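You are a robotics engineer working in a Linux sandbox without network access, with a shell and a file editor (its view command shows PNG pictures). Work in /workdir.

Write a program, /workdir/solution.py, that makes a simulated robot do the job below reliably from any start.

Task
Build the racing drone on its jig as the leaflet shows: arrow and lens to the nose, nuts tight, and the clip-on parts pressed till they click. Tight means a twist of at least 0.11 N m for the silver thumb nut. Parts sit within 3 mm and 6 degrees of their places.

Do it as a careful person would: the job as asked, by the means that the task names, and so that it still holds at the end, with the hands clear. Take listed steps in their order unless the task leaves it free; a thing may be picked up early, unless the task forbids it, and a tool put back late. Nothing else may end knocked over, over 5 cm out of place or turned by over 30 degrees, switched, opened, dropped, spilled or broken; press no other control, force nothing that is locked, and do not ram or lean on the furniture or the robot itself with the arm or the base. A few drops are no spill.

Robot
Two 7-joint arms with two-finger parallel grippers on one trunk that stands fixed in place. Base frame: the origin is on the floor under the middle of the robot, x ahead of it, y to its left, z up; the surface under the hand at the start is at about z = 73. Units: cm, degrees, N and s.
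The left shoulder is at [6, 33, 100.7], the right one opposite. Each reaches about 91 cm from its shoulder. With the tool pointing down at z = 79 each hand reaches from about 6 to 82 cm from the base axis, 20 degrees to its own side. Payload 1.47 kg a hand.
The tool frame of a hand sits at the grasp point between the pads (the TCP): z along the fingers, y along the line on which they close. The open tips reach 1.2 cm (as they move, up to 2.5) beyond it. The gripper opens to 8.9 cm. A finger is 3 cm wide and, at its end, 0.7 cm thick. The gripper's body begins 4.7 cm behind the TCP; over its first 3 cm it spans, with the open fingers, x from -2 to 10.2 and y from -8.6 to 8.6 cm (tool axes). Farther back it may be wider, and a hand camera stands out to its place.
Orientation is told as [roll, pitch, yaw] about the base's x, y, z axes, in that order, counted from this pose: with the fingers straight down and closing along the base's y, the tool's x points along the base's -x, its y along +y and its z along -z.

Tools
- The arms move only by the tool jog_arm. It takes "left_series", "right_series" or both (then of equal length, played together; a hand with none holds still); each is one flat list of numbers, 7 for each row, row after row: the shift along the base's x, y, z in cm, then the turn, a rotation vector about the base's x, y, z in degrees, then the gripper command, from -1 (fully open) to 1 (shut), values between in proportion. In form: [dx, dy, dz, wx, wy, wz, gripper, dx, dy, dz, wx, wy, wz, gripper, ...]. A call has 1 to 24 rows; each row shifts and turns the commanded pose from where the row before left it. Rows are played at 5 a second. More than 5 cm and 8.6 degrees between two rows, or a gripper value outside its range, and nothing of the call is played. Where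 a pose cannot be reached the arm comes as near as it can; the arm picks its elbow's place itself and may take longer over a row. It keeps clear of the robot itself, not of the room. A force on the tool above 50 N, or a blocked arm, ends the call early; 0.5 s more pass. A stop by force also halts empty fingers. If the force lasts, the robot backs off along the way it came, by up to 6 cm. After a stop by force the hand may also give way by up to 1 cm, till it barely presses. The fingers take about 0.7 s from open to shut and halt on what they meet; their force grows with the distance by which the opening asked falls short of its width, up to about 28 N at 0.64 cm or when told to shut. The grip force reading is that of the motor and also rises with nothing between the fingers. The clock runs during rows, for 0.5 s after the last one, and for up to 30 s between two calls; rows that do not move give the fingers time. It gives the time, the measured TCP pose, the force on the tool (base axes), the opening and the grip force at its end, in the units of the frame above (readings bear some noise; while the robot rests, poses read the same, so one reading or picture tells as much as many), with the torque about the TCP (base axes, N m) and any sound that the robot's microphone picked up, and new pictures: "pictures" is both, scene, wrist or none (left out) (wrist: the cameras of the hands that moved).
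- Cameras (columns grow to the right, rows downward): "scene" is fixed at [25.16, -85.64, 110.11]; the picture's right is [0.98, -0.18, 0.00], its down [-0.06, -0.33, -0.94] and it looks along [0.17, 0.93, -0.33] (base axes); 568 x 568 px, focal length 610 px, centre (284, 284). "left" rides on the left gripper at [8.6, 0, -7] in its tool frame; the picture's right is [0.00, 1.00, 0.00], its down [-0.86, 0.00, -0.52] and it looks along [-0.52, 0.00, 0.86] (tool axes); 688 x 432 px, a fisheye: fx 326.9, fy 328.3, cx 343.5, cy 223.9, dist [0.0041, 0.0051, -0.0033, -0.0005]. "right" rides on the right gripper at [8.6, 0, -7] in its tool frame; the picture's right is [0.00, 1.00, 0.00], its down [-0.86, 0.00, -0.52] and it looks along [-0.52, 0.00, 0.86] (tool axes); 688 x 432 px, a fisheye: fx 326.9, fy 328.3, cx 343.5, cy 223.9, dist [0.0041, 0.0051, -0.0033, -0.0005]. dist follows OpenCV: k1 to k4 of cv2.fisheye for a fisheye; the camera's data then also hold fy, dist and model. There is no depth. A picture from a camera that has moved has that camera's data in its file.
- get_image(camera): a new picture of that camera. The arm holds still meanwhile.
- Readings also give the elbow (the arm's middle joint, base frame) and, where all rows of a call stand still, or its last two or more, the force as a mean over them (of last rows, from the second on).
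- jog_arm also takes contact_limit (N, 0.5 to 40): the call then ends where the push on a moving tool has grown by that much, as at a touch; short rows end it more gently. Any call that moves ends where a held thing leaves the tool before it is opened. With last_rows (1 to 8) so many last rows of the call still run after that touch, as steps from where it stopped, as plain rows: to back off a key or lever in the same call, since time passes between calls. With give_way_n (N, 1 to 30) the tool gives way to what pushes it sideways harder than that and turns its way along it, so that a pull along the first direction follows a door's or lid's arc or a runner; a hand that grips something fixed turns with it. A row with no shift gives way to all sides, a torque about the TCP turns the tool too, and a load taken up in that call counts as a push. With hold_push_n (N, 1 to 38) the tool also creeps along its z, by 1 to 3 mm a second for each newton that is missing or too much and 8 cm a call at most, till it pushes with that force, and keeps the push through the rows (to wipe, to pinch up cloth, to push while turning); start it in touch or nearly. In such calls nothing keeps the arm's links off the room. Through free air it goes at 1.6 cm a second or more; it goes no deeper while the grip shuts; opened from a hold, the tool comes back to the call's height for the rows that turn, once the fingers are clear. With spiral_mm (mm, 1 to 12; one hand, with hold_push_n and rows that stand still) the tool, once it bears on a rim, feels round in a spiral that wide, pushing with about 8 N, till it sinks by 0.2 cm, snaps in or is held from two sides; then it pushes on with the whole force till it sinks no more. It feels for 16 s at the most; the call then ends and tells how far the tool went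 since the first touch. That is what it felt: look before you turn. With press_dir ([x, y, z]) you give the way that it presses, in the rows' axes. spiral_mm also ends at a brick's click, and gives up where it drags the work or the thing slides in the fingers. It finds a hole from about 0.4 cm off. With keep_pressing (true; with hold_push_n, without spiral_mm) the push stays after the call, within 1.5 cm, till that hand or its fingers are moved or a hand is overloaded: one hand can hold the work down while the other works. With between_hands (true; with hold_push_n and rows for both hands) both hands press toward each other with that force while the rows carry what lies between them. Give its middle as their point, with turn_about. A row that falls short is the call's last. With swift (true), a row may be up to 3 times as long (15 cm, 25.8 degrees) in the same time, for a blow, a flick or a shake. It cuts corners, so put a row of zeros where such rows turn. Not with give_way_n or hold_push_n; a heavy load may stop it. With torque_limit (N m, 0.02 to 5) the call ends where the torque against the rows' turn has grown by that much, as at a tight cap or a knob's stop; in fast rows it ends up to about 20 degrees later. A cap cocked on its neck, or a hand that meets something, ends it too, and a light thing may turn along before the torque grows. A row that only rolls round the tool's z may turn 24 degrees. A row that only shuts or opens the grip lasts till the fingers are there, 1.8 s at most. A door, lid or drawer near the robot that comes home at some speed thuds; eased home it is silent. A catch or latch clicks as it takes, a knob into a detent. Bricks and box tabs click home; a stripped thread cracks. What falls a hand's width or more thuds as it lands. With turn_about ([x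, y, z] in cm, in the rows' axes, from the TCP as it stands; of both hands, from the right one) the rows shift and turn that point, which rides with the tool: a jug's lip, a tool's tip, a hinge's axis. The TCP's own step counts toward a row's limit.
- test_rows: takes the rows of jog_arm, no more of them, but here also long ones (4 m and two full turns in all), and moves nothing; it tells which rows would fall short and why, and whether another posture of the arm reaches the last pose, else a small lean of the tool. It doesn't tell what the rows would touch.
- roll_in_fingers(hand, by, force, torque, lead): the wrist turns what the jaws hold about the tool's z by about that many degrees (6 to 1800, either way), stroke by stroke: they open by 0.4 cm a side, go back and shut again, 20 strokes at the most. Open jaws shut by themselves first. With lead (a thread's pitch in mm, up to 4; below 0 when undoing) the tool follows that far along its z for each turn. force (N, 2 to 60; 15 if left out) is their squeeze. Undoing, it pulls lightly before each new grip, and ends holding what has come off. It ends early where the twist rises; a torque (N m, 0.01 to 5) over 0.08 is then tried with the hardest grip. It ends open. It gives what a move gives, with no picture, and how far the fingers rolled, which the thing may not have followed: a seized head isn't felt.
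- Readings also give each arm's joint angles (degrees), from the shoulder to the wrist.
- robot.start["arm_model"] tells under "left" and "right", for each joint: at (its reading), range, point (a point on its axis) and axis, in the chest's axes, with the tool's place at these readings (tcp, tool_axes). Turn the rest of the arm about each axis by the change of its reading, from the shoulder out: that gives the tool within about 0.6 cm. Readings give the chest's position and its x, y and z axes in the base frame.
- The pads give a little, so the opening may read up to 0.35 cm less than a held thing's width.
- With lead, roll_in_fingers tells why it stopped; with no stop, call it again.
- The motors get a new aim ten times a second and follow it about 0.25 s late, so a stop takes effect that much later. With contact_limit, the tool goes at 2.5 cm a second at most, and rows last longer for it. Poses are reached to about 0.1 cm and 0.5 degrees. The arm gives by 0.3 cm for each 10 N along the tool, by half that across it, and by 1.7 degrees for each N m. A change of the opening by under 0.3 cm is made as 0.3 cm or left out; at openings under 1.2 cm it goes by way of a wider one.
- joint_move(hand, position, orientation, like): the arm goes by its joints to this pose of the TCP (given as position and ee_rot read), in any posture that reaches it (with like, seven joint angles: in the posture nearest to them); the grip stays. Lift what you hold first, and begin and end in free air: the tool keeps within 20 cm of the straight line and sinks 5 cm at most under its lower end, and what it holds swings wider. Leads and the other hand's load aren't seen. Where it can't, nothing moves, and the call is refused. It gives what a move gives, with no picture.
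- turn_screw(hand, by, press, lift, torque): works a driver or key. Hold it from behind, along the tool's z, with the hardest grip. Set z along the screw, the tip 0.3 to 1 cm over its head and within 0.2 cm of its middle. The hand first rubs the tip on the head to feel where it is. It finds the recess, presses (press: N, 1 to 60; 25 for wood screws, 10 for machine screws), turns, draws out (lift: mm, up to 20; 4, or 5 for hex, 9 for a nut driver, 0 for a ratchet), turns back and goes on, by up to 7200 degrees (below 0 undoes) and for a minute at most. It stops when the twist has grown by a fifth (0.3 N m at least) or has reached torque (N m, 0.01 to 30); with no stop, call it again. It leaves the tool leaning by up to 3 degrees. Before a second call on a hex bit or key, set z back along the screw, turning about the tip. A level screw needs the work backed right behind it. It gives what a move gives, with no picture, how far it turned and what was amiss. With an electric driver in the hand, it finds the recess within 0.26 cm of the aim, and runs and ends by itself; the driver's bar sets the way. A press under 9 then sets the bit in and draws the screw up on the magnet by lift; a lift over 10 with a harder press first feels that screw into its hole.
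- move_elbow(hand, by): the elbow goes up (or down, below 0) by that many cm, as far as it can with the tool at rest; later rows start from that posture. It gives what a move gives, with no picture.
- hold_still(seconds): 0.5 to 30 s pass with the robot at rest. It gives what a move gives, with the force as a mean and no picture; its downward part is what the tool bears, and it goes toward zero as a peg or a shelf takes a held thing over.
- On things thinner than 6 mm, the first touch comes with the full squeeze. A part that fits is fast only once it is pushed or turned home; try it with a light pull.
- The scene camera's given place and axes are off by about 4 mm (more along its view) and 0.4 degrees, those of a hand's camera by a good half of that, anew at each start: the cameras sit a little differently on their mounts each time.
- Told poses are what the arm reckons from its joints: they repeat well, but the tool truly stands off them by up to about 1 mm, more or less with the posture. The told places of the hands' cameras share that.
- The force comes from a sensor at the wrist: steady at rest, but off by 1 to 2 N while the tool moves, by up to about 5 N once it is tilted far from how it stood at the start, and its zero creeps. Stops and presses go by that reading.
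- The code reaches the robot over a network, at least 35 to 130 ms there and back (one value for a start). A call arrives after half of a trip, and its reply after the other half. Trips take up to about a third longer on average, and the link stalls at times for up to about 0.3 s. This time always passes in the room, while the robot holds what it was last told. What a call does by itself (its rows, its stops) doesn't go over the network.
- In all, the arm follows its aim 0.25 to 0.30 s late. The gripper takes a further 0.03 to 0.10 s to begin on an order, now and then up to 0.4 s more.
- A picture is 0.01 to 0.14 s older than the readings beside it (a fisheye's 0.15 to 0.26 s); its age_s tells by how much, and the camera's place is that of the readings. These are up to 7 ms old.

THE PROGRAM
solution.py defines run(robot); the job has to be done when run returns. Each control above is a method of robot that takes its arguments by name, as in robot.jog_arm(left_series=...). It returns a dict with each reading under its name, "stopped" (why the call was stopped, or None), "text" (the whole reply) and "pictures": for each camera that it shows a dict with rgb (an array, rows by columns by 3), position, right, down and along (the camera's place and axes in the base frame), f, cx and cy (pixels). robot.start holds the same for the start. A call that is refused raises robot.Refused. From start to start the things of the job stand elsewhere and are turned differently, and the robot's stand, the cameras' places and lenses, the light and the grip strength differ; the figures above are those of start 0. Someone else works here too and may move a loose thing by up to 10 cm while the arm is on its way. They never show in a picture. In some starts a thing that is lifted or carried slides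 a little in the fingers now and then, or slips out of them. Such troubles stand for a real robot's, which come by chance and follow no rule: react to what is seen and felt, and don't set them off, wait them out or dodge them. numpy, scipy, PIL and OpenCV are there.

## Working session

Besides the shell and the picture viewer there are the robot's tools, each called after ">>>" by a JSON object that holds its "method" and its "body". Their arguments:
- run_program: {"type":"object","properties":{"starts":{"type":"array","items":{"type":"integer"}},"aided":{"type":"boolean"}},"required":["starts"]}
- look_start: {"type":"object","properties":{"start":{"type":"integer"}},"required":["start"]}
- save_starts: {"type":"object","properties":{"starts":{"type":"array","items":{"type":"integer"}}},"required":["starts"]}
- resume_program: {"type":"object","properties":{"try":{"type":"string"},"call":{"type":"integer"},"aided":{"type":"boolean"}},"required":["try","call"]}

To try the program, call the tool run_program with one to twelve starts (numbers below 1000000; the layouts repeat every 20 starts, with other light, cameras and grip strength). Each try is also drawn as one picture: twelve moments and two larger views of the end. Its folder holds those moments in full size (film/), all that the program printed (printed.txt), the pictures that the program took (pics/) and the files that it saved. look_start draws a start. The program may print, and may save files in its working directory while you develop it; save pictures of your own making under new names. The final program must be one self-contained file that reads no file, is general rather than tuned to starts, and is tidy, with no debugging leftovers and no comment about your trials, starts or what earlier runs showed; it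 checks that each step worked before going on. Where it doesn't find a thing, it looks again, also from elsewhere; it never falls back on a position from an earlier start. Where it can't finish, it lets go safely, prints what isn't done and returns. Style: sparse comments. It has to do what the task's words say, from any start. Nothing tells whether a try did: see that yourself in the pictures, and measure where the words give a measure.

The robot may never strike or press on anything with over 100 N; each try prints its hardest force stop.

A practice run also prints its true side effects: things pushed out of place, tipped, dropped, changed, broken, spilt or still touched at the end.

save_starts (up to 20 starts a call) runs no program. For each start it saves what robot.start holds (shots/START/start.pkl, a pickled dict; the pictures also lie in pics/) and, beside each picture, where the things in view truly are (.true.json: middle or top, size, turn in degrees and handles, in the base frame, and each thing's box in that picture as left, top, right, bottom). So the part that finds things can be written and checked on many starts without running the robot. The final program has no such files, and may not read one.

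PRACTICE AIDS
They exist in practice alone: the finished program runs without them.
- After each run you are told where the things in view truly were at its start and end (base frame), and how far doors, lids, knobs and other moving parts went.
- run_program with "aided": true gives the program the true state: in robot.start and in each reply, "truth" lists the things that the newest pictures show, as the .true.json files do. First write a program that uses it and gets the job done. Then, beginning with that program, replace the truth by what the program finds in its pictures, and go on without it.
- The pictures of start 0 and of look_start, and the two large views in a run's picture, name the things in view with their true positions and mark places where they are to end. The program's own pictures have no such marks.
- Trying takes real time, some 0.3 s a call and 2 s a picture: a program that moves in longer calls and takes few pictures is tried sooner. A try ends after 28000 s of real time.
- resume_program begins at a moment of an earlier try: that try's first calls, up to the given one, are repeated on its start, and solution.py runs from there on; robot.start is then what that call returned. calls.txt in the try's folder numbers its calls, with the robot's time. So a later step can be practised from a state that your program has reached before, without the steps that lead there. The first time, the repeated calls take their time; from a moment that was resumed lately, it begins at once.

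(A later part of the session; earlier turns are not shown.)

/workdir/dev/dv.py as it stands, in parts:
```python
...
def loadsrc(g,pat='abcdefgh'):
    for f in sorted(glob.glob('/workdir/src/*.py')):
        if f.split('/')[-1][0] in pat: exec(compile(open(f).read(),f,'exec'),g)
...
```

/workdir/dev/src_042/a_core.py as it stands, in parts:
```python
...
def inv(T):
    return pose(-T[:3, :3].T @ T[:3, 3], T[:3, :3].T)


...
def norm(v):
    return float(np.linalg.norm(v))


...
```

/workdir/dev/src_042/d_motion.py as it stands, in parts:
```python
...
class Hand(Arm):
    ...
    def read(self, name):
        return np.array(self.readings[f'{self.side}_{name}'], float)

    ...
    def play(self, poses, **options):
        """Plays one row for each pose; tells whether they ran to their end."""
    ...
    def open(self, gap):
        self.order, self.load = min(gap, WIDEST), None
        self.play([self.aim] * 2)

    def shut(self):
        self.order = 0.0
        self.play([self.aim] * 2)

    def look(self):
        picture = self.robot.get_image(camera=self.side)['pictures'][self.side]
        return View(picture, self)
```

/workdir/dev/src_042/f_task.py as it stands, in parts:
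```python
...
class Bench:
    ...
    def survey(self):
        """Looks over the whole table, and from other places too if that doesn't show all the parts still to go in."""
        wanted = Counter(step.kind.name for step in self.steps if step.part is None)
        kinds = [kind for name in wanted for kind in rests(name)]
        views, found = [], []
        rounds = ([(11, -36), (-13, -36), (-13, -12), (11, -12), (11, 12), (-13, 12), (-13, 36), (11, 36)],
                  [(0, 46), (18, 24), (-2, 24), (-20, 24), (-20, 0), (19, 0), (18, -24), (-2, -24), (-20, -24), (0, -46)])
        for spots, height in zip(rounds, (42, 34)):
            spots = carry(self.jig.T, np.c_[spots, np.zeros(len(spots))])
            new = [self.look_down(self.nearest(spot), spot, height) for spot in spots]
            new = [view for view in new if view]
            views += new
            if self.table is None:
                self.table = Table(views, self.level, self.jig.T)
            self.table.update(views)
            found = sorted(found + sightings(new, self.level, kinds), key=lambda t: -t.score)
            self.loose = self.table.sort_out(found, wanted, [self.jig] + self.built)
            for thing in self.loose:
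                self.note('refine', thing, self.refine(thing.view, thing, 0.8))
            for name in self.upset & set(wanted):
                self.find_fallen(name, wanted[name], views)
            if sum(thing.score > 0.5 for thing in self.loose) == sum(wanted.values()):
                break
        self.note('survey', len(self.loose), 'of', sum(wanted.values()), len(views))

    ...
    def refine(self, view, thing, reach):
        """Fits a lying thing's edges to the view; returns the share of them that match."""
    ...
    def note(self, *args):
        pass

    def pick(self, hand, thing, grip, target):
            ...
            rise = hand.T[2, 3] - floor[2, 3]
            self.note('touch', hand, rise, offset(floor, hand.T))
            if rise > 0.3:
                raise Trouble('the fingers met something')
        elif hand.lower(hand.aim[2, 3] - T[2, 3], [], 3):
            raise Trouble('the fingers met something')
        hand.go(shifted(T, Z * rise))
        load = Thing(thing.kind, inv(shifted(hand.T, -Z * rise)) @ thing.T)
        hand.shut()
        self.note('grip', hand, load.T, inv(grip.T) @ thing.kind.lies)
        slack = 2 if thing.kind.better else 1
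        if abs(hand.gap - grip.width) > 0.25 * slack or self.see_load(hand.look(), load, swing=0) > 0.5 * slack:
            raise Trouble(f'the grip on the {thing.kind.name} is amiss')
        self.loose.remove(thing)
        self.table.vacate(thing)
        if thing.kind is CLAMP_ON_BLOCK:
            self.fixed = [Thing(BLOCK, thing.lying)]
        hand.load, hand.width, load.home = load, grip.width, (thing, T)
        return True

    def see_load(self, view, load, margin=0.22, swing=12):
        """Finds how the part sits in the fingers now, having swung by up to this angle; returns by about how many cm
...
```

```bash
cd /workdir; python - <<'EOF'
p='src/d_motion.py'; s=open(p).read()
s=s.replace('''    def shut(self):
        self.order = 0.0
        self.play([self.aim] * 2)
''','''    def grasp(self, width, slack=0.25):
        """Shuts on a part of this width; tells whether there is one. Wide open tips sink as they close, so they stop
        short without it."""
        for order in ([width - slack - 0.3] if width > 3 else []) + [0.0]:
            self.order = order
            self.play([self.aim] * 2)
            if abs(self.gap - width) > slack:
                return False
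        return True
''')
open(p,'w').write(s)
p='src/f_task.py'; s=open(p).read()
s=s.replace('''        hand.shut()
        self.note('grip', hand, load.T, inv(grip.T) @ thing.kind.lies)
        slack = 2 if thing.kind.better else 1
        if abs(hand.gap - grip.width) > 0.25 * slack or self.see_load(hand.look(), load, swing=0) > 0.5 * slack:
''','''        slack = 0.5 if thing.kind.better else 0.25
        held = hand.grasp(grip.width, slack)
        self.note('grip', hand, load.T, inv(grip.T) @ thing.kind.lies)
        if not held or self.see_load(hand.look(), load, swing=0) > 2 * slack:
            hand.open(gap)
''')
s=s.replace("            hand.shut()\n","            hand.grasp(grip.width)\n")
s=s.replace("                self.note('refine', thing, self.refine(thing.view, thing, 0.8))\n","                self.refine(thing.view, thing, 0.8)\n                self.note('refine', thing, 0)\n")
open(p,'w').write(s)
EOF
grep -n "shut()" src/*.py; cat src/a_core.py
```

```text
"""Builds the racing drone on its jig. Units: cm, degrees, N."""

from collections import Counter
from functools import lru_cache
from itertools import product

import cv2
import numpy as np
from scipy import ndimage
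from scipy.optimize import least_squares
from scipy.spatial import ConvexHull
from scipy.spatial.transform import Rotation

X, Y, Z = np.eye(3)
DOWN = np.diag([-1.0, 1.0, -1.0])
CAMERA = np.array([8.6, 0.0, -7.0])
SIGHT = np.array([-0.5173, 0.0, 0.8558])
WIDEST = 8.88


# ---------------------------------------------------------------- geometry

def rot(vector):
    return Rotation.from_rotvec(np.asarray(vector, float), degrees=True).as_matrix()


def rotvec(matrix):
    return Rotation.from_matrix(matrix).as_rotvec(degrees=True)


def pose(place=(0, 0, 0), turn=None):
    """A 4x4 pose; turn is a matrix, or an angle about z."""
    T = np.eye(4)
    T[:3, 3] = place
    if turn is not None:
        T[:3, :3] = rot(Z * turn) if np.isscalar(turn) else turn
    return T


def frame_of(place, axes):
    return pose(place, Rotation.from_matrix(np.array(axes, float).T).as_matrix())


def inv(T):
    return pose(-T[:3, :3].T @ T[:3, 3], T[:3, :3].T)


def carry(T, points):
    return np.asarray(points, float) @ T[:3, :3].T + T[:3, 3]


def shifted(T, by):
    return pose(T[:3, 3] + by, T[:3, :3])


def nudged(T, d):
    return T @ pose(d[:3], rot(d[3:6]))


def offset(A, B):
    """The six numbers that nudge A into B."""
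    D = inv(A) @ B
    return np.r_[D[:3, 3], rotvec(D[:3, :3])]


def yaw_of(T):
    return float(np.degrees(np.arctan2(T[1, 0] - T[0, 1], T[0, 0] + T[1, 1])))


def tilt_of(T):
    return float(np.degrees(np.arccos(np.clip(T[2, 2], -1, 1))))


def wrap(angle, period=360.0):
    return (angle + period / 2) % period - period / 2


def heading(angle):
    return np.array([np.cos(np.radians(angle)), np.sin(np.radians(angle)), 0.0])


def norm(v):
    return float(np.linalg.norm(v))


def unit(v):
    return v / (np.linalg.norm(v, axis=-1, keepdims=True) + 1e-12)


def tool(yaw, pitch=0.0):
    """Tool axes; at yaw 0 the camera is on the robot's side and looks ahead."""
    return rot(Z * yaw) @ rot(Y * pitch) @ DOWN


def tip_reach(gap):
    """How far the finger tips reach beyond the TCP at this opening."""
    return float(np.sqrt(5.5 ** 2 - (3.5465 - (WIDEST - gap) / 2) ** 2) - 3.02)


def rectangle(x0, x1, y0, y1):
    return np.array([[x1, y0], [x1, y1], [x0, y1], [x0, y0]], float)


def circle(radius, x=0.0, y=0.0, sides=24):
    a = (np.arange(sides) + 0.5) * 2 * np.pi / sides
    return np.c_[x + radius * 1.004 * np.cos(a), y + radius * 1.004 * np.sin(a)]


def rounded(corners, radius):
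    corners = np.asarray(corners, float)
    out = []
    for a, b, c in zip(np.roll(corners, 1, 0), corners, np.roll(corners, -1, 0)):
        u, v = unit(a - b), unit(c - b)
        half = np.arccos(np.clip(u @ v, -1, 1)) / 2
        cut = min(radius / np.tan(half), 0.49 * norm(a - b), 0.49 * norm(c - b))
        w = np.sin(half)
        for s in np.linspace(0, 1, 4):
            k = np.array([(1 - s) ** 2, 2 * s * (1 - s) * w, s * s])
            out.append(k @ [b + u * cut, b, b + v * cut] / k.sum())
    return np.array(out)


def mirrored(quarter):
    """A full outline from its first quadrant, listed anticlockwise."""
    q = np.asarray(quarter, float)
    return np.vstack([q, q[::-1] * [-1, 1], -q, q[::-1] * [1, -1]])


CORNERS = [(1, 1), (-1, 1), (-1, -1), (1, -1)]


class Shape:
    """Sampled edges of a rigid thing, and convex solids that hide what lies behind them."""

    def __init__(self, spacing=0.12):
        self.spacing = spacing
        self.rows, self.solids = [], []
        self._edges = self._cloud = None

    def edge(self, a, b, face1, face2, tone, crease=False):
        n = max(1, int(round(norm(b - a) / self.spacing)))
        share = norm(b - a) / n / self.spacing
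        for s in (np.arange(n) + 0.5) / n:
            self.rows.append(np.r_[a + s * (b - a), unit(b - a), face1, face2, TONES.index(tone), crease, share])

    def prism(self, outline, z0, z1, tone, edges='tbv', solid=True, frame=np.eye(4)):
        """edges: t, b, v are the top, bottom and upright ones where they bound the picture of the body;
        c adds the top's rim where a side shows below it."""
        outline = np.asarray(outline, float)
        low, high = (carry(frame, np.c_[outline, np.full(len(outline), z)]) for z in (z0, z1))
        up = frame[:3, 2]
        sides = unit(np.cross(np.roll(low, -1, 0) - low, up))
        for i in range(len(outline)):
            j = (i + 1) % len(outline)
            if 't' in edges:
                self.edge(high[i], high[j], up, sides[i], tone)
            if 'c' in edges:
                self.edge(high[i], high[j], up, sides[i], 'any', True)
            if 'b' in edges:
                self.edge(low[i], low[j], -up, sides[i], tone)
            if 'v' in edges and np.cross(sides[i - 1], sides[i]) @ up > 0:
                self.edge(low[i], high[i], sides[i - 1], sides[i], tone)
        if solid:
            normals = np.vstack([sides, up, -up])
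            corners = np.vstack([low, high])
            self.solids.append((normals, (corners @ normals.T).max(0), corners))
        return self

    def block(self, outline, z0, z1, frame=np.eye(4)):
        return self.prism(outline, z0, z1, None, '', True, frame)

    def mark(self, outline, z, tone, frame=np.eye(4)):
        """A flat patch, or the mouth of a hole, on a face that looks along z."""
        p = carry(frame, np.c_[outline, np.full(len(outline), z)])
        up = frame[:3, 2]
        for a, b in zip(p, np.roll(p, -1, 0)):
            self.edge(a, b, up, unit(np.cross(b - a, up)), tone, 2)
        return self

    def add(self, other, T=np.eye(4), edges=True):
        R = T[:3, :3]
        if edges and other.rows:
            e = other.edges.copy()
            e[:, :12] = (e[:, :12].reshape(-1, 4, 3) @ R.T).reshape(-1, 12)
            e[:, :3] += T[:3, 3]
            self.rows += list(e)
        for normals, limits, corners in other.solids:
            self.solids.append((normals @ R.T, limits + normals @ R.T @ T[:3, 3], carry(T, corners)))
        return self

    @property
    def edges(self):
        if self._edges is None or len(self._edges) != len(self.rows):
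            self._edges = np.array(self.rows)
        return self._edges

    @property
    def corners(self):
        return np.vstack([s[2] for s in self.solids])

    def hides(self, points, eye, grow=-0.02):
        """Which of the points are hidden from the eye."""
        hidden = np.zeros(len(points), bool)
        way = eye - points
        for normals, limits, _ in self.solids:
            room = limits + grow - points @ normals.T
            rate = way @ normals.T
            t = room / np.where(np.abs(rate) < 1e-9, 1e-9, rate)
            enter = np.where(rate < 0, t, 0).max(1)
            leave = np.where(rate >= 0, t, 1).min(1)
            hidden |= enter < leave
        return hidden

    @property
    def cloud(self):
        """Points along the solids' edges, about half a centimetre apart."""
        if self._cloud is None:
            points = []
            for _, _, corners in self.solids:
                low, high = np.split(corners, 2)
                for a, b in zip(np.vstack([low, high, low]), np.vstack([np.roll(low, 1, 0), np.roll(high, 1, 0), high])):
                    points.append(np.linspace(a, b, int(min(norm(b - a) / 0.5, 12)) + 2))
            points = np.vstack(points)
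            self._cloud = points[np.unique(np.rint(points / 0.15), axis=0, return_index=True)[1]]
        return self._cloud

    def settled(self, down):
        """The way down, and the origin's height, once the shape has come to rest after falling on this side."""
        middle = np.average([s[2].mean(0) for s in self.solids], 0, [ConvexHull(s[2]).volume for s in self.solids])
        planes = ConvexHull(self.corners).equations
        for _ in range(12):
            plane = planes[np.argmin(planes[:, :3] @ down / (planes @ np.r_[middle, 1]))]
            down = plane[:3]
        return down, -plane[3]

    def clearance(self, points):
        """About how far each point is from the solids; below 0 inside them."""
        out = np.full(len(points), 99.0)
        for normals, limits, _ in self.solids:
            out = np.minimum(out, (points @ normals.T - limits).max(1))
        return out


# ---------------------------------------------------------------- pictures

# What sets a body off from its surroundings, as weights on log R, G, B.
CONTRASTS = {
    'dark': (-0.33, -0.34, -0.33), 'bright': (0.33, 0.34, 0.33), 'any': (0.33, 0.34, 0.33),
    'orange': (1.0, -0.3, -0.7), 'yellow': (0.5, 0.5, -1.0), 'green': (-0.5, 1.0, -0.5),
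    'red': (1.0, -0.7, -0.3), 'blue': (-1.0, 0.0, 1.0), 'purple': (0.4, -1.0, 0.6), 'grey': (-3.0, 0.0, 3.0),
    'teal': (-1.0, 0.4, 0.2),
}
TONES = list(CONTRASTS)
WEIGHTS = np.array(list(CONTRASTS.values()), np.float32)


def sample(image, uv):
    flat = np.ascontiguousarray(uv, np.float32).reshape(-1, 2)
    count = len(flat)
    flat = np.pad(flat, ((0, -count % 512), (0, 0))).reshape(-1, 512, 2)
    out = cv2.remap(image, flat, None, cv2.INTER_LINEAR, borderMode=cv2.BORDER_REPLICATE)
    return out.reshape((-1,) + image.shape[2:])[:count].reshape(uv.shape[:-1] + image.shape[2:])


class View:
    """A hand camera's picture, with the tool's pose and the opening when it was taken."""

    def __init__(self, picture, hand):
        self.rgb = np.asarray(picture['rgb'], np.float32)
        self.focal = np.array([picture['f'], picture['fy']], float)
        self.centre = np.array([picture['cx'], picture['cy']], float)
        self.bend = np.asarray(picture['dist'], float)
        self.hand, self.tcp, self.gap, self.maps = hand, hand.T, hand.gap, None
        self.logs = np.log(cv2.GaussianBlur(self.rgb, (0, 0), 0.6) + 14)

    @property
    def cam(self):
        return self.tcp @ self.hand.mount

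    @property
    def eye(self):
        return self.cam[:3, 3]

    def pixels(self, points):
        p = (np.asarray(points, float) - self.eye) @ self.cam[:3, :3]
        r = np.hypot(p[..., 0], p[..., 1]) + 1e-12
        t = np.arctan2(r, p[..., 2])
        k, s = self.bend, np.minimum(t * t, 2.0)
        bent = t * (1 + s * (k[0] + s * (k[1] + s * (k[2] + s * k[3]))))
        return self.centre + self.focal * p[..., :2] * (bent / r)[..., None]

    def rays(self, uv):
        q = (np.asarray(uv, float) - self.centre) / self.focal
        bent = np.linalg.norm(q, axis=-1) + 1e-12
        k, t = self.bend, bent
        for _ in range(4):
            s = t * t
            t = bent / (1 + s * (k[0] + s * (k[1] + s * (k[2] + s * k[3]))))
        return np.concatenate([q * (np.sin(t) / bent)[..., None], np.cos(t)[..., None]], -1) @ self.cam[:3, :3].T

    def shows(self, uv, border=4):
        h, w = self.rgb.shape[:2]
        return ((uv > border) & (uv < [w - 1 - border, h - 1 - border])).all(-1) & (
            np.linalg.norm(uv - self.centre, axis=-1) < 325)

    def colours(self, points):
        return sample(self.rgb, self.pixels(points))


class Outline:
    """The edges of a shape that one view can show, and how they move in it with the shape's pose."""

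    def __init__(self, view, shape, T, screens=(), most=700):
        self.view, self.T = view, T
        e = shape.edges
        eye = carry(inv(T), view.eye)
        sight = unit(eye - e[:, :3])
        f1, f2 = (sight * e[:, 6:9]).sum(1), (sight * e[:, 9:12]).sum(1)
        e = e[np.choose(e[:, 13].astype(int), [f1 * f2 < 0, (f1 > 0.15) & (f2 > 0.25), f1 > 0.2])]
        e = e[view.shows(view.pixels(carry(T, e[:, :3])))]
        e = e[~shape.hides(e[:, :3], eye)]
        for screen, where, grow in screens:
            local = inv(where)
            e = e[~screen.hides(carry(local @ T, e[:, :3]), carry(local, view.eye), grow)]
        if len(e) > most:
            e = e[np.linspace(0, len(e) - 1, most).astype(int)]
        self.points, self.tone, self.share = e[:, :3], e[:, 12].astype(int), e[:, 14]
        self.tangent = e[:, 3:6]
        self.outward = np.where(e[:, 13:14] == 2, e[:, 9:12], e[:, 6:9] + e[:, 9:12])
        self.place(T)

    def place(self, T):
        self.T = T
        self.uv = self.view.pixels(carry(T, self.points))
        step = np.stack([self.view.pixels(carry(T, self.points + 0.01 * a)) - self.uv for a in (X, Y, Z)], -1) / 0.01
        along = unit(np.einsum('nij,nj->ni', step, self.tangent))
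        self.normal = np.c_[along[:, 1], -along[:, 0]]
        self.normal *= np.sign(np.einsum('ni,nij,nj->n', self.normal, step, self.outward) + 1e-9)[:, None]
        self.motion = np.concatenate([step, np.radians(np.cross(self.points[:, None], step))], -1)
        self.slope = np.einsum('ni,nij->nj', self.normal, self.motion)

    def contrast(self, uv, width):
        step = self.normal * width
        d = ((sample(self.view.logs, uv - step) - sample(self.view.logs, uv + step)) * WEIGHTS[self.tone]).sum(-1)
        return np.where(self.tone == TONES.index('any'), np.abs(d), d)

    def scores(self, nudges, width):
        """How well the edges match the picture after each of these small changes of pose."""
        pick = np.einsum('nij,kj->kni', self.motion, nudges) + self.uv
        return (np.tanh(np.maximum(self.contrast(pick, width), -0.1) / 0.45) * self.share).sum(1)

    def measure(self, reach):
        """How far outside each model edge the picture's edge lies (pixels), and how much that counts."""
        steps = np.arange(-reach, reach + 0.01, 0.5)
        c = self.contrast(self.uv + steps[:, None, None] * self.normal, 1.0)
        peak = np.zeros_like(c, bool)
        peak[1:-1] = (c[1:-1] >= c[:-2]) & (c[1:-1] > c[2:])
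        worth = np.where(peak, c, 0) * np.exp(-0.5 * (steps[:, None] / (0.7 * reach)) ** 2)
        best = worth.argmax(0)
        every = np.arange(len(best))
        strength = np.where(worth[best, every] > 0, c[best, every], 0)
        near = np.arange(-2, 2.01, 0.5)
        rgb = sample(self.view.rgb, self.uv + (steps[best] + near[:, None])[..., None] * self.normal)
        change = rgb[-2:].mean(0) - rgb[:2].mean(0)
        rise = np.maximum((np.diff(rgb, axis=0) * change).sum(-1), 0) ** 2
        fine = (rise * (near[1:, None] - 0.25)).sum(0) / (rise.sum(0) + 1e-9)
        return steps[best] + fine, np.clip((strength - 0.05) / 0.25, 0, 1) * self.share


def search(outlines, spans, width):
    """The best change of pose on a grid; spans holds (reach, step) for each of its six numbers."""
    axes = [np.arange(-round(r / s), round(r / s) + 1) * s if r else [0.0] for r, s in spans]
    grid = np.stack(np.meshgrid(*axes, indexing='ij'), -1).reshape(-1, 6)
    total = np.concatenate([sum(o.scores(part, width) for o in outlines)
                            for part in np.array_split(grid, len(grid) // 1500 + 1)])
    reach = np.array([r or 1.0 for r, _ in spans])
    return grid[(total * (1 - 0.03 * ((grid / reach) ** 2).sum(1))).argmax()]


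def flat(reach, turn):
    return [reach, reach, 0, 0, 0, turn]


class Fit:
    """The pose at which a shape's edges match the views, near a guess that is good to about sigma."""

    def __init__(self, shape, views, guess, sigma, screens=lambda view: (), start=None, reaches=(4, 3, 2.5, 2, 2, 2)):
        T = guess if start is None else start
        weight = np.r_[1 / np.asarray(sigma, float) ** 2, 1 / 0.3 ** 2]
        swell = 0.0
        self.T, self.cov = T, np.diag(np.square(sigma))
        self.support = self.likeness = self.count = 0.0
        for turn, reach in enumerate(reaches):
            if turn % 3 == 0:
                self.outlines = [o for o in (Outline(v, shape, T, screens(v)) for v in views) if len(o.points)]
                if not self.outlines:
                    return
            for o in self.outlines:
                o.place(T)
            gaps, worth = np.hstack([o.measure(reach) for o in self.outlines])
            A = np.vstack([np.c_[o.slope, o.tone != TONES.index('any')] for o in self.outlines])
            prior = np.r_[offset(T, guess), 0]
            d = np.r_[np.zeros(6), swell]
            for _ in range(5):
                w = worth / (1 + ((gaps - A @ d) / (0.3 * reach)) ** 2) ** 2 * 0.6
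                H = A.T @ (A * w[:, None]) + np.diag(weight)
                d = np.linalg.solve(H, A.T @ (w * gaps) + weight * prior)
            T, swell = nudged(T, d), d[6]
        share = np.hstack([o.share for o in self.outlines])
        self.T, self.count = T, float(share.sum())
        met = np.minimum(2 * worth, share) * (np.abs(gaps - A @ d) < 1.0)
        self.support = float(met.sum() / self.count)
        tone = np.hstack([o.tone for o in self.outlines])
        sizes = np.sqrt(np.bincount(tone, share)) + 1e-9
        self.likeness = float((np.bincount(tone, met) / sizes).sum() / sizes.sum())
        self.cov = np.linalg.inv(H)[:6, :6]
```

```bash
cd /workdir; sed -n '110,300p' src/b_parts.py; cat src/c_sight.py; sed -n 336,352p src/f_task.py
```

```text
    outline = rounded(rectangle(-3.665, 3.665, -1.415, 1.415), 0.22)
    s = Shape(0.16).prism(outline, 0.02, 3.0, 'yellow', 'tc', False).prism(outline, 0.02, 3.0, 'any', 'b', False)
    s.prism(rounded(rectangle(-3.7, 3.7, -1.45, 1.45), 0.24), 0.2, 2.8, 'yellow', 'v')
    return s.block(rectangle(-3.55, 3.55, -1.3, 1.3), 0, 3.0)


def propeller_shape(colour):
    s = Shape().prism(circle(0.69), 0, 1.1, colour, 'bv').prism(circle(0.665), 1.1, 1.38, 'any', 'tv')
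    s.mark(circle(0.455), 1.6, 'any').block(circle(0.5, sides=8), 1.38, 1.6)
    s.mark(circle(0.25, sides=16), 0, 'dark', pose(turn=DOWN))
    span = [1.0, 2.0, 3.2, 4.5, 5.5, 6.28]
    low = np.c_[span, [0.25, 0.36, 0.52, 0.66, 0.84, 0.67], [0.33, 0.24, 0.21, 0.25, 0.3, 0.48]]
    high = np.c_[span, [-0.29, -0.52, -0.78, -0.89, -0.77, -0.31], [0.64, 0.72, 0.73, 0.69, 0.66, 0.61]]
    edge = np.vstack([high, low[::-1]])
    edge = edge if colour == 'red' else edge[::-1] * [1, -1, 1]
    for angle in (0.0, 120.0, 240.0):
        blade = pose(turn=angle)
        rim = carry(blade, edge)
        for (a, b), face in product(zip(rim, rim[1:]), (Z, -Z)):
            s.edge(a, b, face, unit(np.cross(b - a, Z)), colour, 2)
        s.block([[0.7, -0.25], [3.6, -0.75], [6.25, -0.65], [6.25, 0.65], [3.6, 0.75], [0.7, 0.25]], 0.4, 0.6, blade)
    return s


def ring(radius, z, count=8, x=0.0):
    return np.c_[circle(radius, x, 0, count), np.full(count, z)]


def dots(xs, ys, z):
    return np.array([(x, y, z) for x in xs for y in ys], float)


def spun(points, times):
    return np.vstack([carry(pose(turn=360.0 * k / times), points) for k in range(times)])


class Kind:
    """A sort of part, as it lies. spots lists the colours it shows from above; a colour with - is one it doesn't
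    show there. A part that has fallen over has a better way to lie, into which one turn of the hand brings it."""

    def __init__(self, name, shape, period, spots, lies=np.eye(4), better=None):
        self.name, self.shape, self.period, self.spots, self.lies = name, shape, period, spots, lies
        self.better = better
        self.lying_shape = Shape().add(shape, lies)
        self.radius = float(np.linalg.norm(self.lying_shape.corners[:, :2], axis=1).max())


def fallen_kind(better, side, centre, colour):
    """The part fallen on this side; its centre is over the origin, and x points to what should be its top."""
    down, height = better.shape.settled(unit(side))
    across = unit(np.cross(better.lies[2, :3], down))
    lies = pose((0, 0, height), np.array([np.cross(down, across), across, -down]))
    lies = shifted(lies, -carry(lies, centre) * [1, 1, 0])
    kind = Kind(better.name, better.shape, 1 if better.name == 'nut' and down[2] > 0.99 else 360, [], lies, better)
    inside = np.vstack([0.6 * s[2] + 0.4 * s[2].mean(0) for s in kind.lying_shape.solids])
    inside = np.unique(np.c_[np.rint(inside[:, :2] / 0.3) * 0.3, np.rint(inside[:, 2] * 2) / 2], axis=0)
    around = dots(np.arange(-14, 14.0), np.arange(-14, 14.0), inside[:, 2].max())
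    gaps = np.linalg.norm(around[:, None, :2] - kind.lying_shape.cloud[:, :2], axis=-1).min(1)
    kind.spots = [('odd', inside[::len(inside) // 40 + 1]), ('clear', around[(gaps > 0.9) & (gaps < 1.7)]),
                  (colour, ring(0.3, round(2 * carry(lies, centre)[2]) / 2))]
    return kind


def upturned_kind(better, period, spots):
    top = better.shape.corners[:, 2].max()
    return Kind(better.name, better.shape, period, spots, pose((0, 0, top), rot(X * 180)), better)


def rolled_kind(better, centre):
    """A part with a square section that has rolled on its side, where it has the same outline as upright."""
    lies, turn = fallen_kind(better, Y, centre, 'odd').lies, pose(turn=90.0)
    spots = [(colour, carry(turn, points)) for colour, points in better.spots]
    return Kind(better.name, Shape().add(better.shape, inv(lies) @ turn), 360, spots, lies, better)


def arm_kind(colour):
    return Kind(colour + ' arm', arm_shape(colour), 360, [
        (colour, np.vstack([ring(1.05, 2, 8, MOTOR), dots([3.7], [0], 0.5)])),
        ('dark', dots([-2, -1, 0.7, 1.5, 2.3, 5], [-0.3, 0.3], 0.5)),
        ('-dark', np.vstack([dots([-1.5, 0.5, 2.5, 4], [-1.4, 1.4], 0.5), dots([-3.2], [-0.3, 0, 0.3], 0.5)]))])


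def clamp_kind(height):
    z = height + 0.3
    return Kind('clamp plate', clamp_shape(), 90, [
        ('yellow', spun(dots([1, 2], [0, 2], z), 4)), ('yellow', spun([[3.1, 2.4, z], [2.4, 3.1, z]], 4)),
        ('-yellow', spun([[3, 0.6, z], [3, -0.6, z], [3.9, 2.7, z], [3.9, -2.7, z]], 4))], pose((0, 0, height)))


def propeller_kind(colour):
    blade = dots([1.8, 2.6, 3.4, 4.2, 5.0, 5.7], [-0.2, 0.1], 0.5)
    return Kind(colour + ' propeller', propeller_shape(colour), 120, [
        (colour, carry(pose(turn=angle), blade)) for angle in (0.0, 120.0, 240.0)] + [
        ('-' + colour, spun(np.vstack([dots([-2, -4], [0], 0.5), dots([4], [-1.6, 1.6], 0.5)]), 3))])


JIG = Kind('jig', jig_shape(), 360, [
    ('orange', np.vstack([dots([4.6, 7.0], [-1, 0, 1], 2), dots([5.3, 6.3], [-1.5, 1.5], 2)])),
    ('green', np.vstack([dots([-4.75, -6.9], [-0.6, 0.6], 2), dots([-5.3, -6.3], [-1.1, 1.1], 2)])),
    ('dark', dots([-3.5, -0.5, 0.5, 3.5], [-0.7, 0.7], 1.5)),
    ('pale', np.vstack([dots([-9, -5, 0, 5, 9], [-5.5, 5.5], 0.5), dots([-5, 0, 5], [-9, 9], 0.5)]))])
ARMS = {colour: arm_kind(colour) for colour in ('red', 'blue')}
PROPELLERS = {colour: propeller_kind(colour) for colour in ('red', 'blue')}
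CLAMP, CLAMP_ON_BLOCK = clamp_kind(0.0), clamp_kind(1.2)
BLOCK = Kind('block', Shape().block(square(1.5), 0, 1.2), 90, [])
SPEED = Kind('speed board', board_shape('green'), 180, [
    ('green', dots([-0.7, 0, 0.7], [-1.25, 1.25], 0.5)), ('-plain', spun(dots([1.75], [-1.5, 0, 1.5], 0.5), 4)),
    ('-green', dots([-1.2, 0, 1.2], [-0.5, 0.5], 1)), ('golden', dots([-PIN, PIN], [-PIN, PIN], 1)),
    ('plain', spun(dots([2.7], [-1.3, 1.3], 0.5), 4))])
FLIGHT = Kind('flight board', board_shape('purple'), 360, [
    ('purple', np.vstack([dots([-0.7, 0, 0.7], [-1.2, 1.2], 0.5), dots([1.7], [-0.75, 0.75], 0.5)])),
    ('-purple', dots([0.3, 0.7, 1.1], [0], 0.5)), ('-light', dots([-0.5, -0.8], [0], 0.5)),
    ('light', dots([0.4, 0.7, 1.0], [0], 0.5)), ('plain', spun(dots([2.7], [-1.3, 1.3], 0.5), 4))])
POD = Kind('camera pod', pod_shape(), 360, [
    ('orange', dots([-0.6, 0, 0.6], [-0.9, 0, 0.9], 2.5)), ('dark', dots([1.35, 1.6], [-0.25, 0.25], 2)),
    ('-orange', np.vstack([dots([-0.5, 0.5], [-2, 2], 1.5), dots([-1.8, 1.8], [-0.8, 0.8], 1.5)])),
    ('plain', ring(3.2, 0))])
ANTENNA = Kind('antenna', antenna_shape(), 90, [
    ('green', dots([-0.6, 0.6], [-0.6, 0.6], 1.5)), ('green', ring(0.4, 5.5)), ('clear', ring(2.2, 5.5))])
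LYING_ANTENNA = Kind('antenna', ANTENNA.shape, 360, [
    ('green', dots([-2.7, -2.1, -1.4], [-0.65, 0, 0.65], 1.5)), ('green', dots([1.6, 2.1, 2.6], [-0.35, 0.35], 1)),
    ('dark', dots([-0.5, 0, 0.5], [0], 1)),
    ('-green', np.vstack([dots([0], [-0.8, 0.8], 1), dots([1.7, 2.5], [-1, 1], 1), dots([-3.6, 3.6], [0], 1)])),
    ('plain', dots([-2, 0, 2], [-2.2, 2.2], 0))], pose((-3, 0, 0.89), rot(Y * 90)), ANTENNA)
DECK = Kind('deck', deck_shape(), 180, [
    ('dark', dots([-3.7, -2, 0, 2, 3.7], [-1.2, 1.2], 3)), ('dark', dots([-2.7, 2.7], [-2.2, 2.2, -3.1, 3.1], 3)),
    ('-dark', np.vstack([dots([-0.6, 0.6], [-3.2, 3.2], 3), dots([-2.7, 2.7], [-4.2, 4.2], 3)])),
    ('-dark', dots([-5, 5], [-2.5, 0, 2.5], 3))])
NUT = Kind('nut', nut_shape(), 1, [
    ('pit', dots([0], [0], 1.25)), ('pale', ring(0.6, 1.25)), ('plain', ring(1.9, 0)), ('-pale', ring(1.4, 1.25))])
BATTERY = Kind('battery', battery_shape(), 180, [
    ('yellow', dots([-3.2, -1.6, 0, 1.6, 3.2], [-1, 1], 3)), ('yellow', dots([-3.2, 0, 3.2], [-1, 1], 0)),
    ('-yellow', np.vstack([dots([-2.5, 0, 2.5], [-2.1, 2.1], z) for z in (0, 3)] + [dots([-4.4, 4.4], [0], 3)]))])


@lru_cache(maxsize=None)
def finger_shape(gap):
    """Both fingers with their links, in the tool's frame."""
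    s = Shape()
    for side in (1, -1):
        finger = pose((0, side * gap / 2, tip_reach(gap) + 0.05), np.array([side * X, -Z, side * Y]).T)
        s.prism(rounded(rectangle(-1.52, 1.52, 0.16, 3.8), 0.3), 0, 0.21, 'dark', frame=finger)
        s.prism(rounded(rectangle(-1.57, 1.57, 0, 4.0), 0.45), 0.21, 0.68, 'dark', solid=False, frame=finger)
        s.block(rectangle(-1.55, 1.55, 0, 4.0), 0.21, 0.68, finger)
        s.block(rectangle(-1.15, 1.15, 1.3, 4.5), 0.6, 1.25, finger)
        s.block(rectangle(-1.9, 1.9, 3.6, 8), 0.1, 3.5, finger)
    return s


def fingers(gap):
    return finger_shape(round(float(gap), 2))


BODY = Shape().block(rectangle(-3.8, 3.8, -6.5, 6.5), -18, -4.7).block(rectangle(-7, 0, -3.5, 3.5), -16, -8)
BODY.block(rectangle(0, 10.6, -1.8, 1.8), -15, -5.2).block(circle(6, sides=8), -34, -15)


# ---------------------------------------------------------------- finding things

CHROMA = np.array([[2, -1, -1], [0, 3 ** 0.5, -3 ** 0.5]], np.float32).T / 6 ** 0.5
TABLE_TINT = np.array([0.094, 0.092], np.float32)
HUES = {'red': (5, 15), 'orange': (35, 8), 'yellow': (53, 7), 'golden': (48, 18), 'green': (125, 40),
        'blue': (-138, 26), 'purple': (-80, 22)}


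def ramp(x, low, high):
    return np.clip((x - low) / (high - low), 0, 1)


def blurred(image, sigma):
    return cv2.GaussianBlur(image, (0, 0), sigma)


def unhidden(view):
    """The pixels that show neither the hand nor the lens's rim."""
    mask = np.zeros(view.rgb.shape[:2], np.uint8)
    cv2.circle(mask, tuple(int(c) for c in view.centre), 315, 1, -1)
    mask[395:] = 0
    for _, _, corners in fingers(view.gap).solids:
        hull = cv2.convexHull(np.int32(view.pixels(carry(view.tcp, corners))))
        cv2.fillConvexPoly(mask, hull, 0)
    return cv2.erode(mask, np.ones((15, 15), np.uint8)).astype(np.float32)


def colour_maps(view, level):
    """For each named colour, how much each pixel looks like it, judged against the table around it."""
    seen = unhidden(view)
    image = np.dstack([view.logs.mean(-1), view.logs @ CHROMA])
    small = cv2.resize(image, None, fx=0.25, fy=0.25, interpolation=cv2.INTER_AREA)
    uv = np.dstack(np.meshgrid(np.arange(small.shape[1]), np.arange(small.shape[0]))) * 4 + 1.5
    rays = view.rays(uv)
    ground = view.eye + rays * ((level - view.eye[2]) / np.minimum(rays[..., 2:], -0.01))
    usable = (sample(seen, uv) > 0.9) & (np.abs(ground[..., :2] - [55, 5]) < [35, 62]).all(-1)
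    usable = usable if usable.sum() > 300 else sample(seen, uv) > 0.9
    values = small[usable]
    values = values[values[:, 0] > np.percentile(values[:, 0], 85) - 0.5]
    votes = values[::len(values) // 300 + 1]
    alike = (np.abs(votes[:, None, 1:] - votes[:, 1:]).max(-1) < 0.025).sum(1)
    common = votes[alike > 0.2 * alike.max()]
    warmth = common[:, 1:] @ TABLE_TINT
    table = np.median(common[warmth > np.percentile(warmth, 85) - 0.002], 0)
    local = np.broadcast_to(table, small.shape)
    for tolerance in ([0.45, 0.028, 0.028], [0.15, 0.025, 0.025]):
        weight = (usable & (np.abs(small - local) < tolerance).all(-1)).astype(np.float32)
        local = (blurred(small * weight[..., None], 12) + 0.01 * table) / (blurred(weight, 12) + 0.01)[..., None]
    image = image - cv2.resize(local, image.shape[1::-1])
    light, tint = image[..., 0], image[..., 1:] + TABLE_TINT
    strength, hue = np.linalg.norm(tint, axis=-1), np.degrees(np.arctan2(tint[..., 1], tint[..., 0]))
    maps = {name: ramp(strength, 0.17, 0.3) * ramp(np.abs(wrap(hue - mid)), width + 10, width)
            for name, (mid, width) in HUES.items()}
    smooth = blurred(image[..., 1:], 1.0)
    plain = ramp(np.linalg.norm(smooth, axis=-1), 0.11, 0.06)
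    maps.update(dark=ramp(light, -0.5, -0.85) * ramp(strength, 0.45, 0.25), light=ramp(light, -0.5, -0.1),
                plain=plain * ramp(light, -0.9, -0.6), bare=plain * ramp(np.abs(light), 0.3, 0.18),
                pale=ramp(smooth @ TABLE_TINT / (TABLE_TINT @ TABLE_TINT), -0.15, -0.55) * ramp(light, -0.8, -0.5)
                * ramp(strength, 0.3, 0.2), level=light, seen=seen)
    return {name: np.float16(m * seen) for name, m in maps.items()}


class Plan:
    """The colours of one or more views, laid out on the table's plane or on planes above it."""

    def __init__(self, views, level, middle, reach, cell):
        for view in views:
            view.maps = view.maps or colour_maps(view, level)
        self.views, self.level, self.cell = views, level, cell
        steps = np.arange(-int(reach / cell), int(reach / cell) + 1) * cell
        self.xy = np.stack(np.meshgrid(steps, steps, indexing='ij'), -1) + middle[:2]
        self.sources, self.layers = {}, {}

    def source(self, z):
        if z not in self.sources:
            points = np.dstack([self.xy, np.full(self.xy.shape[:2], self.level + z)])
            uvs = [view.pixels(points).astype(np.float32) for view in self.views]
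            weights = np.ones((1, 1, 1), np.float32)
            if len(uvs) > 1:
                weights = np.float32([sample(np.float32(view.maps['seen']), uv)
                                      * unit(view.eye - points)[..., 2] ** 12 for view, uv in zip(self.views, uvs)])
                weights /= weights.sum(0) + 1e-4
            self.sources[z] = list(zip(self.views, uvs, weights))
        return self.sources[z]

    def layer(self, colour, z=0.0):
        if (colour, z) not in self.layers:
            if colour[0] == '-':
                out = self.layer('seen', z) - self.layer(colour[1:], z)
            elif colour == 'odd':
                out = np.maximum(self.layer('-plain', z), self.layer('pale', z))
            elif colour == 'clear':
                out = np.maximum(self.layer('-odd'), self.layer('-odd', z))
            elif colour in ('pit', 'crease'):
                width, low, high = (0.9, 0.1, 0.45) if colour == 'pit' else (3.0, 0.05, 0.3)
                light = self.layer('level', z)
                depth = ndimage.grey_closing(light, int(width / self.cell) | 1) - light
                out = ramp(ndimage.maximum_filter(depth, int(0.2 / self.cell) | 1), low, high)
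            else:
                out = sum(w * cv2.remap(np.float32(view.maps[colour]), uv, None, cv2.INTER_LINEAR)
                          for view, uv, w in self.source(z))
            self.layers[colour, z] = out
        return self.layers[colour, z]

    def match(self, spots, yaws, least):
        """The (score, pose) of each place where these spots show their colours."""
        pad = int(max(np.linalg.norm(points[:, :2], axis=1).max() for _, points in spots) / self.cell) + 2
        n = len(self.xy) - 2 * pad
        best, angles = np.zeros((2, n, n), np.float32)
        for yaw in yaws:
            score = np.ones((n, n), np.float32)
            for colour, points in spots:
                total = np.zeros((n, n), np.float32)
                cells = np.rint(carry(pose(turn=yaw), points)[:, :2] / self.cell).astype(int) + pad
                for (i, j), z in zip(cells, points[:, 2]):
                    total += self.layer(colour, z)[i:i + n, j:j + n]
                score *= total / len(points)
            angles[score > best] = yaw
            best = np.maximum(best, score)
        xy, found = self.xy[pad:-pad, pad:-pad], []
        best += 0.02 * blurred(best, 1.5)
        while best.max() > least and len(found) < 15:
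            cell = np.unravel_index(best.argmax(), best.shape)
            found.append((float(best[cell]), pose([*xy[cell], self.level], float(angles[cell]))))
            best[np.linalg.norm(xy - xy[cell], axis=-1) < 1.6] = 0
        return found

    def find(self, kind, least=0.2, yaws=None):
        return [Thing(kind, T @ kind.lies, score)
                for score, T in self.match(kind.spots, yaws or np.arange(0.0, kind.period, 7.5), least)]


class Thing:
    def __init__(self, kind, T, score=1.0):
        self.kind, self.T, self.score = kind, T, score
        self.view = self.home = None

    @property
    def cloud(self):
        return carry(self.T, self.kind.shape.cloud)

    @property
    def lying(self):
        return self.T @ inv(self.kind.lies)

    @property
    def middle(self):
        return self.cloud.mean(0)

    @property
    def place(self):
        return self.lying[:3, 3]


def lettering(view, T):
    """1 if the top of a battery at this pose shows its lettering, -1 if it is blank, 0 if the view can't tell."""
    if unit(view.eye - carry(T, 3 * Z)) @ T[:3, 2] < 0.35:
        return 0
    points = dots(np.arange(-3, 3, 0.1), [-0.4, -0.25, 0.25, 0.4, -0.95, -0.8, 0.8, 0.95], 3)
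    light = sample(view.logs, view.pixels(carry(T, points))).mean(-1).reshape(-1, 2, 4)
    lines, margins = np.abs(light[3:] - light[:-3]).mean((0, 2))
    return np.sign(lines - margins - 0.02)


def sightings(views, level, kinds):
    """Each thing that the views suggest, the likeliest first."""
    found = []
    for view in views:
        height = view.eye[2] - level
        plan = Plan([view], level, view.eye, height, 0.2)
        for thing in (thing for kind in kinds for thing in plan.find(kind)):
            thing.score *= 1 - 0.25 * norm(thing.place[:2] - view.eye[:2]) / height
            thing.view = view
            found.append(thing)
    return sorted(found, key=lambda thing: -thing.score)


class Table:
    """Where the table is bare, and where the leaflet stands, from views of all of it."""

    def __init__(self, views, level, jig):
        self.level = level
        self.update(views)
        labels, _ = ndimage.label(ndimage.binary_opening(self.bare, iterations=3))
        top = labels == 1 + np.argmax(np.bincount(labels.ravel(), minlength=2)[1:])
        self.rim = cv2.convexHull(np.float32(self.xy[top]))[:, 0]
        self.leaflet = self.find_leaflet(Plan(views, level, carry(jig, [-22, 0, 0]), 45, 0.25), jig)

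    def update(self, views):
        plan = Plan(views, self.level, np.array([58.0, 4.0]), 76, 0.4)
        self.xy, self.cell, self.bare = plan.xy, plan.cell, plan.layer('plain') > 0.5

    def vacate(self, thing):
        self.bare |= ndimage.binary_dilation(self.footprint([thing]), iterations=4)

    def space(self, things):
        """How far each cell is from the table's rim and from all that lies on it."""
        free = self.bare & self.within(self.xy, 1.0) & ~self.footprint(things)
        return ndimage.distance_transform_edt(free) * self.cell

    def find_leaflet(self, plan, jig):
        """Finds the shadow along the leaflet's foot, and takes the leaflet as a wedge that leans back from it."""
        along = np.arange(-20.5, 21, 1.0)
        spots = [('crease', dots([0], along, 0)), ('plain', dots([1.5, 2.5], along[::2], 0)),
                 ('-crease', dots([0], [-23.5, -22.5, 22.5, 23.5], 0)), ('-bare', dots([-3, -5, -7], along[::2], 0))]
        found = [T for _, T in plan.match(spots, yaw_of(jig) + np.arange(-30, 30.1, 1.0), 0.05)
                 if carry(inv(jig), T[:3, 3])[0] < -13]
        foot, half = (found[0], 22.5) if found else (jig @ pose((-19, 0, 0)), 35)
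        return Shape().block([[0.3, -1], [0.3, 0], [-13.5, 29], [-45, 29], [-45, -1]], -half, half,
                             foot @ pose(turn=rot(X * 90)))

    def within(self, xy, margin):
        sides = unit(np.roll(self.rim, -1, 0) - self.rim)
        inward = np.c_[-sides[:, 1], sides[:, 0]]
        return (xy @ inward.T - (self.rim * inward).sum(1) > margin).all(-1)

    def cells(self, points):
        return np.clip(np.rint((points[..., :2] - self.xy[0, 0]) / self.cell), 0, len(self.xy) - 1).astype(np.int32)

    def footprint(self, things):
        mask = np.zeros(self.bare.shape, np.uint8)
        for thing in things:
            for _, _, corners in thing.kind.shape.solids:
                cv2.fillConvexPoly(mask, cv2.convexHull(self.cells(carry(thing.T, corners))[:, ::-1].copy()), 1)
        return mask > 0

    def sort_out(self, found, wanted, taken):
        """Picks the wanted number of each kind, none of them on top of another."""
        things, mask = [], self.footprint(taken)
        for thing in found:
            if sum(t.kind.name == thing.kind.name for t in things) >= wanted[thing.kind.name]:
                continue
            core = carry(thing.lying, thing.kind.spots[0][1])
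            if (self.within(thing.place[:2], 0.5) and self.leaflet.clearance(thing.place[None])[0] > 0.5
                    and mask[tuple(self.cells(core).T)].mean() < 0.2):
                things.append(thing)
                mask |= ndimage.binary_dilation(self.footprint([thing]), iterations=2)
        return things
            fits = [(self.refine(view, t, 0.8), t) for t in found]
            options += sorted(fits, key=lambda fit: fit[0] + 0.5 * fit[1].score)[-1:]
        support, best = max(options, key=lambda fit: fit[0] + 0.04 * (fit[1].kind is thing.kind))
        self.note('spot', best, support, options)
        if support > 0.4:
            was = yaw_of(thing.lying)
            thing.T = pose(best.place, was + wrap(yaw_of(best.lying) - was, best.kind.period)) @ best.kind.lies
            thing.kind = best.kind
        return support > 0.4

    def refine(self, view, thing, reach):
        """Fits a lying thing's edges to the view; returns the share of them that match."""
        kind = thing.kind
        fit = self.match(kind.lying_shape, view, thing.lying, [reach, reach, 0.03, 0.1, 0.1, 6],
                         flat(reach, 0 if kind.period == 1 else 8), self.screens(view))
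        if fit.support > 0.3:
            thing.T = pose(fit.T[:3, 3], yaw_of(fit.T)) @ kind.lies
```

```bash
cd /workdir; echo; python - <<'EOF'
import glob,pickle,numpy as np
n=0;bad=[]
for f in sorted(glob.glob('runs/0[2-4]*/s0.pkl')):
    try: d=pickle.load(open(f,'rb'))
    except Exception as e: continue
    c=d['table']['leaflet'][0][2]; w=np.linalg.norm(c[0]-c[len(c)//2]); n+=1
    if w>50: bad.append(f)
print(n,bad)
EOF
python - <<'EOF'
import ast,glob,re,collections
s=''.join(open(f).read() for f in sorted(glob.glob('/workdir/src/*.py')))
t=ast.parse(s); words=collections.Counter(re.findall(r'[A-Za-z_]\w*',re.sub(r'self\.note\(.*','',s)))
for n in ast.walk(t):
    if isinstance(n,(ast.FunctionDef,ast.ClassDef)) and words[n.name]<2: print('unused',n.name)
    if isinstance(n,ast.Name) and isinstance(n.ctx,ast.Store) and words[n.id]<2: print('unused var',n.id)
    if isinstance(n,ast.Attribute) and isinstance(n.ctx,ast.Store) and words[n.attr]<2: print('unused attr',n.attr)
print([ (i+1,len(l)) for i,l in enumerate(s.split('\n')) if len(l)>120 and 'self.note' not in l])
EOF
```

```text
56 []
unused tilt_of
unused run
unused note
[(221, 121), (1048, 125), (1166, 124), (1471, 122), (1607, 121), (1663, 121), (1831, 121), (1889, 124)]
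```

```bash
cd /workdir; ls shots | tr '\n' ' '; ls shots/0 shots/0/pics; python - <<'EOF'
import json,glob
f=glob.glob('/workdir/shots/0/pics/*scene*.true.json')[0]; d=json.load(open(f)); print(str(d)[:600])
EOF
```

```text
0 1 10 11 12 13 14 15 16 17 18 19 2 3 4 5 6 7 8 9 shots/0:
pics
start.pkl

shots/0/pics:
000_left.json
000_left.png
000_left.true.json
000_right.json
000_right.png
000_right.true.json
000_scene.json
000_scene.png
000_scene.true.json
{'time_s': 0.0, 'things': [{'name': 'red motor arm', 'centre': [34.0, 32.0, 74.5], 'size': [11.3, 2.8, 3.1], 'yaw': -77.0, 'tilt': 0, 'foot_top_z': [73.0, 76.1], 'box': [213, 251, 239, 269]}, {'name': 'blue motor arm', 'centre': [38.4, -20.7, 74.5], 'size': [11.3, 2.8, 3.1], 'yaw': 179.0, 'tilt': 0, 'foot_top_z': [73.0, 76.1], 'box': [252, 365, 343, 394]}, {'name': 'red motor arm', 'centre': [75.0, 40.7, 74.5], 'size': [11.3, 2.8, 3.1], 'yaw': -65.0, 'tilt': 0, 'foot_top_z': [73.0, 76.1], 'box': [383, 231, 406, 241]}, {'name': 'blue motor arm', 'centre': [40.9, 0.9, 74.5], 'size': [11.3, 2.8, 
```

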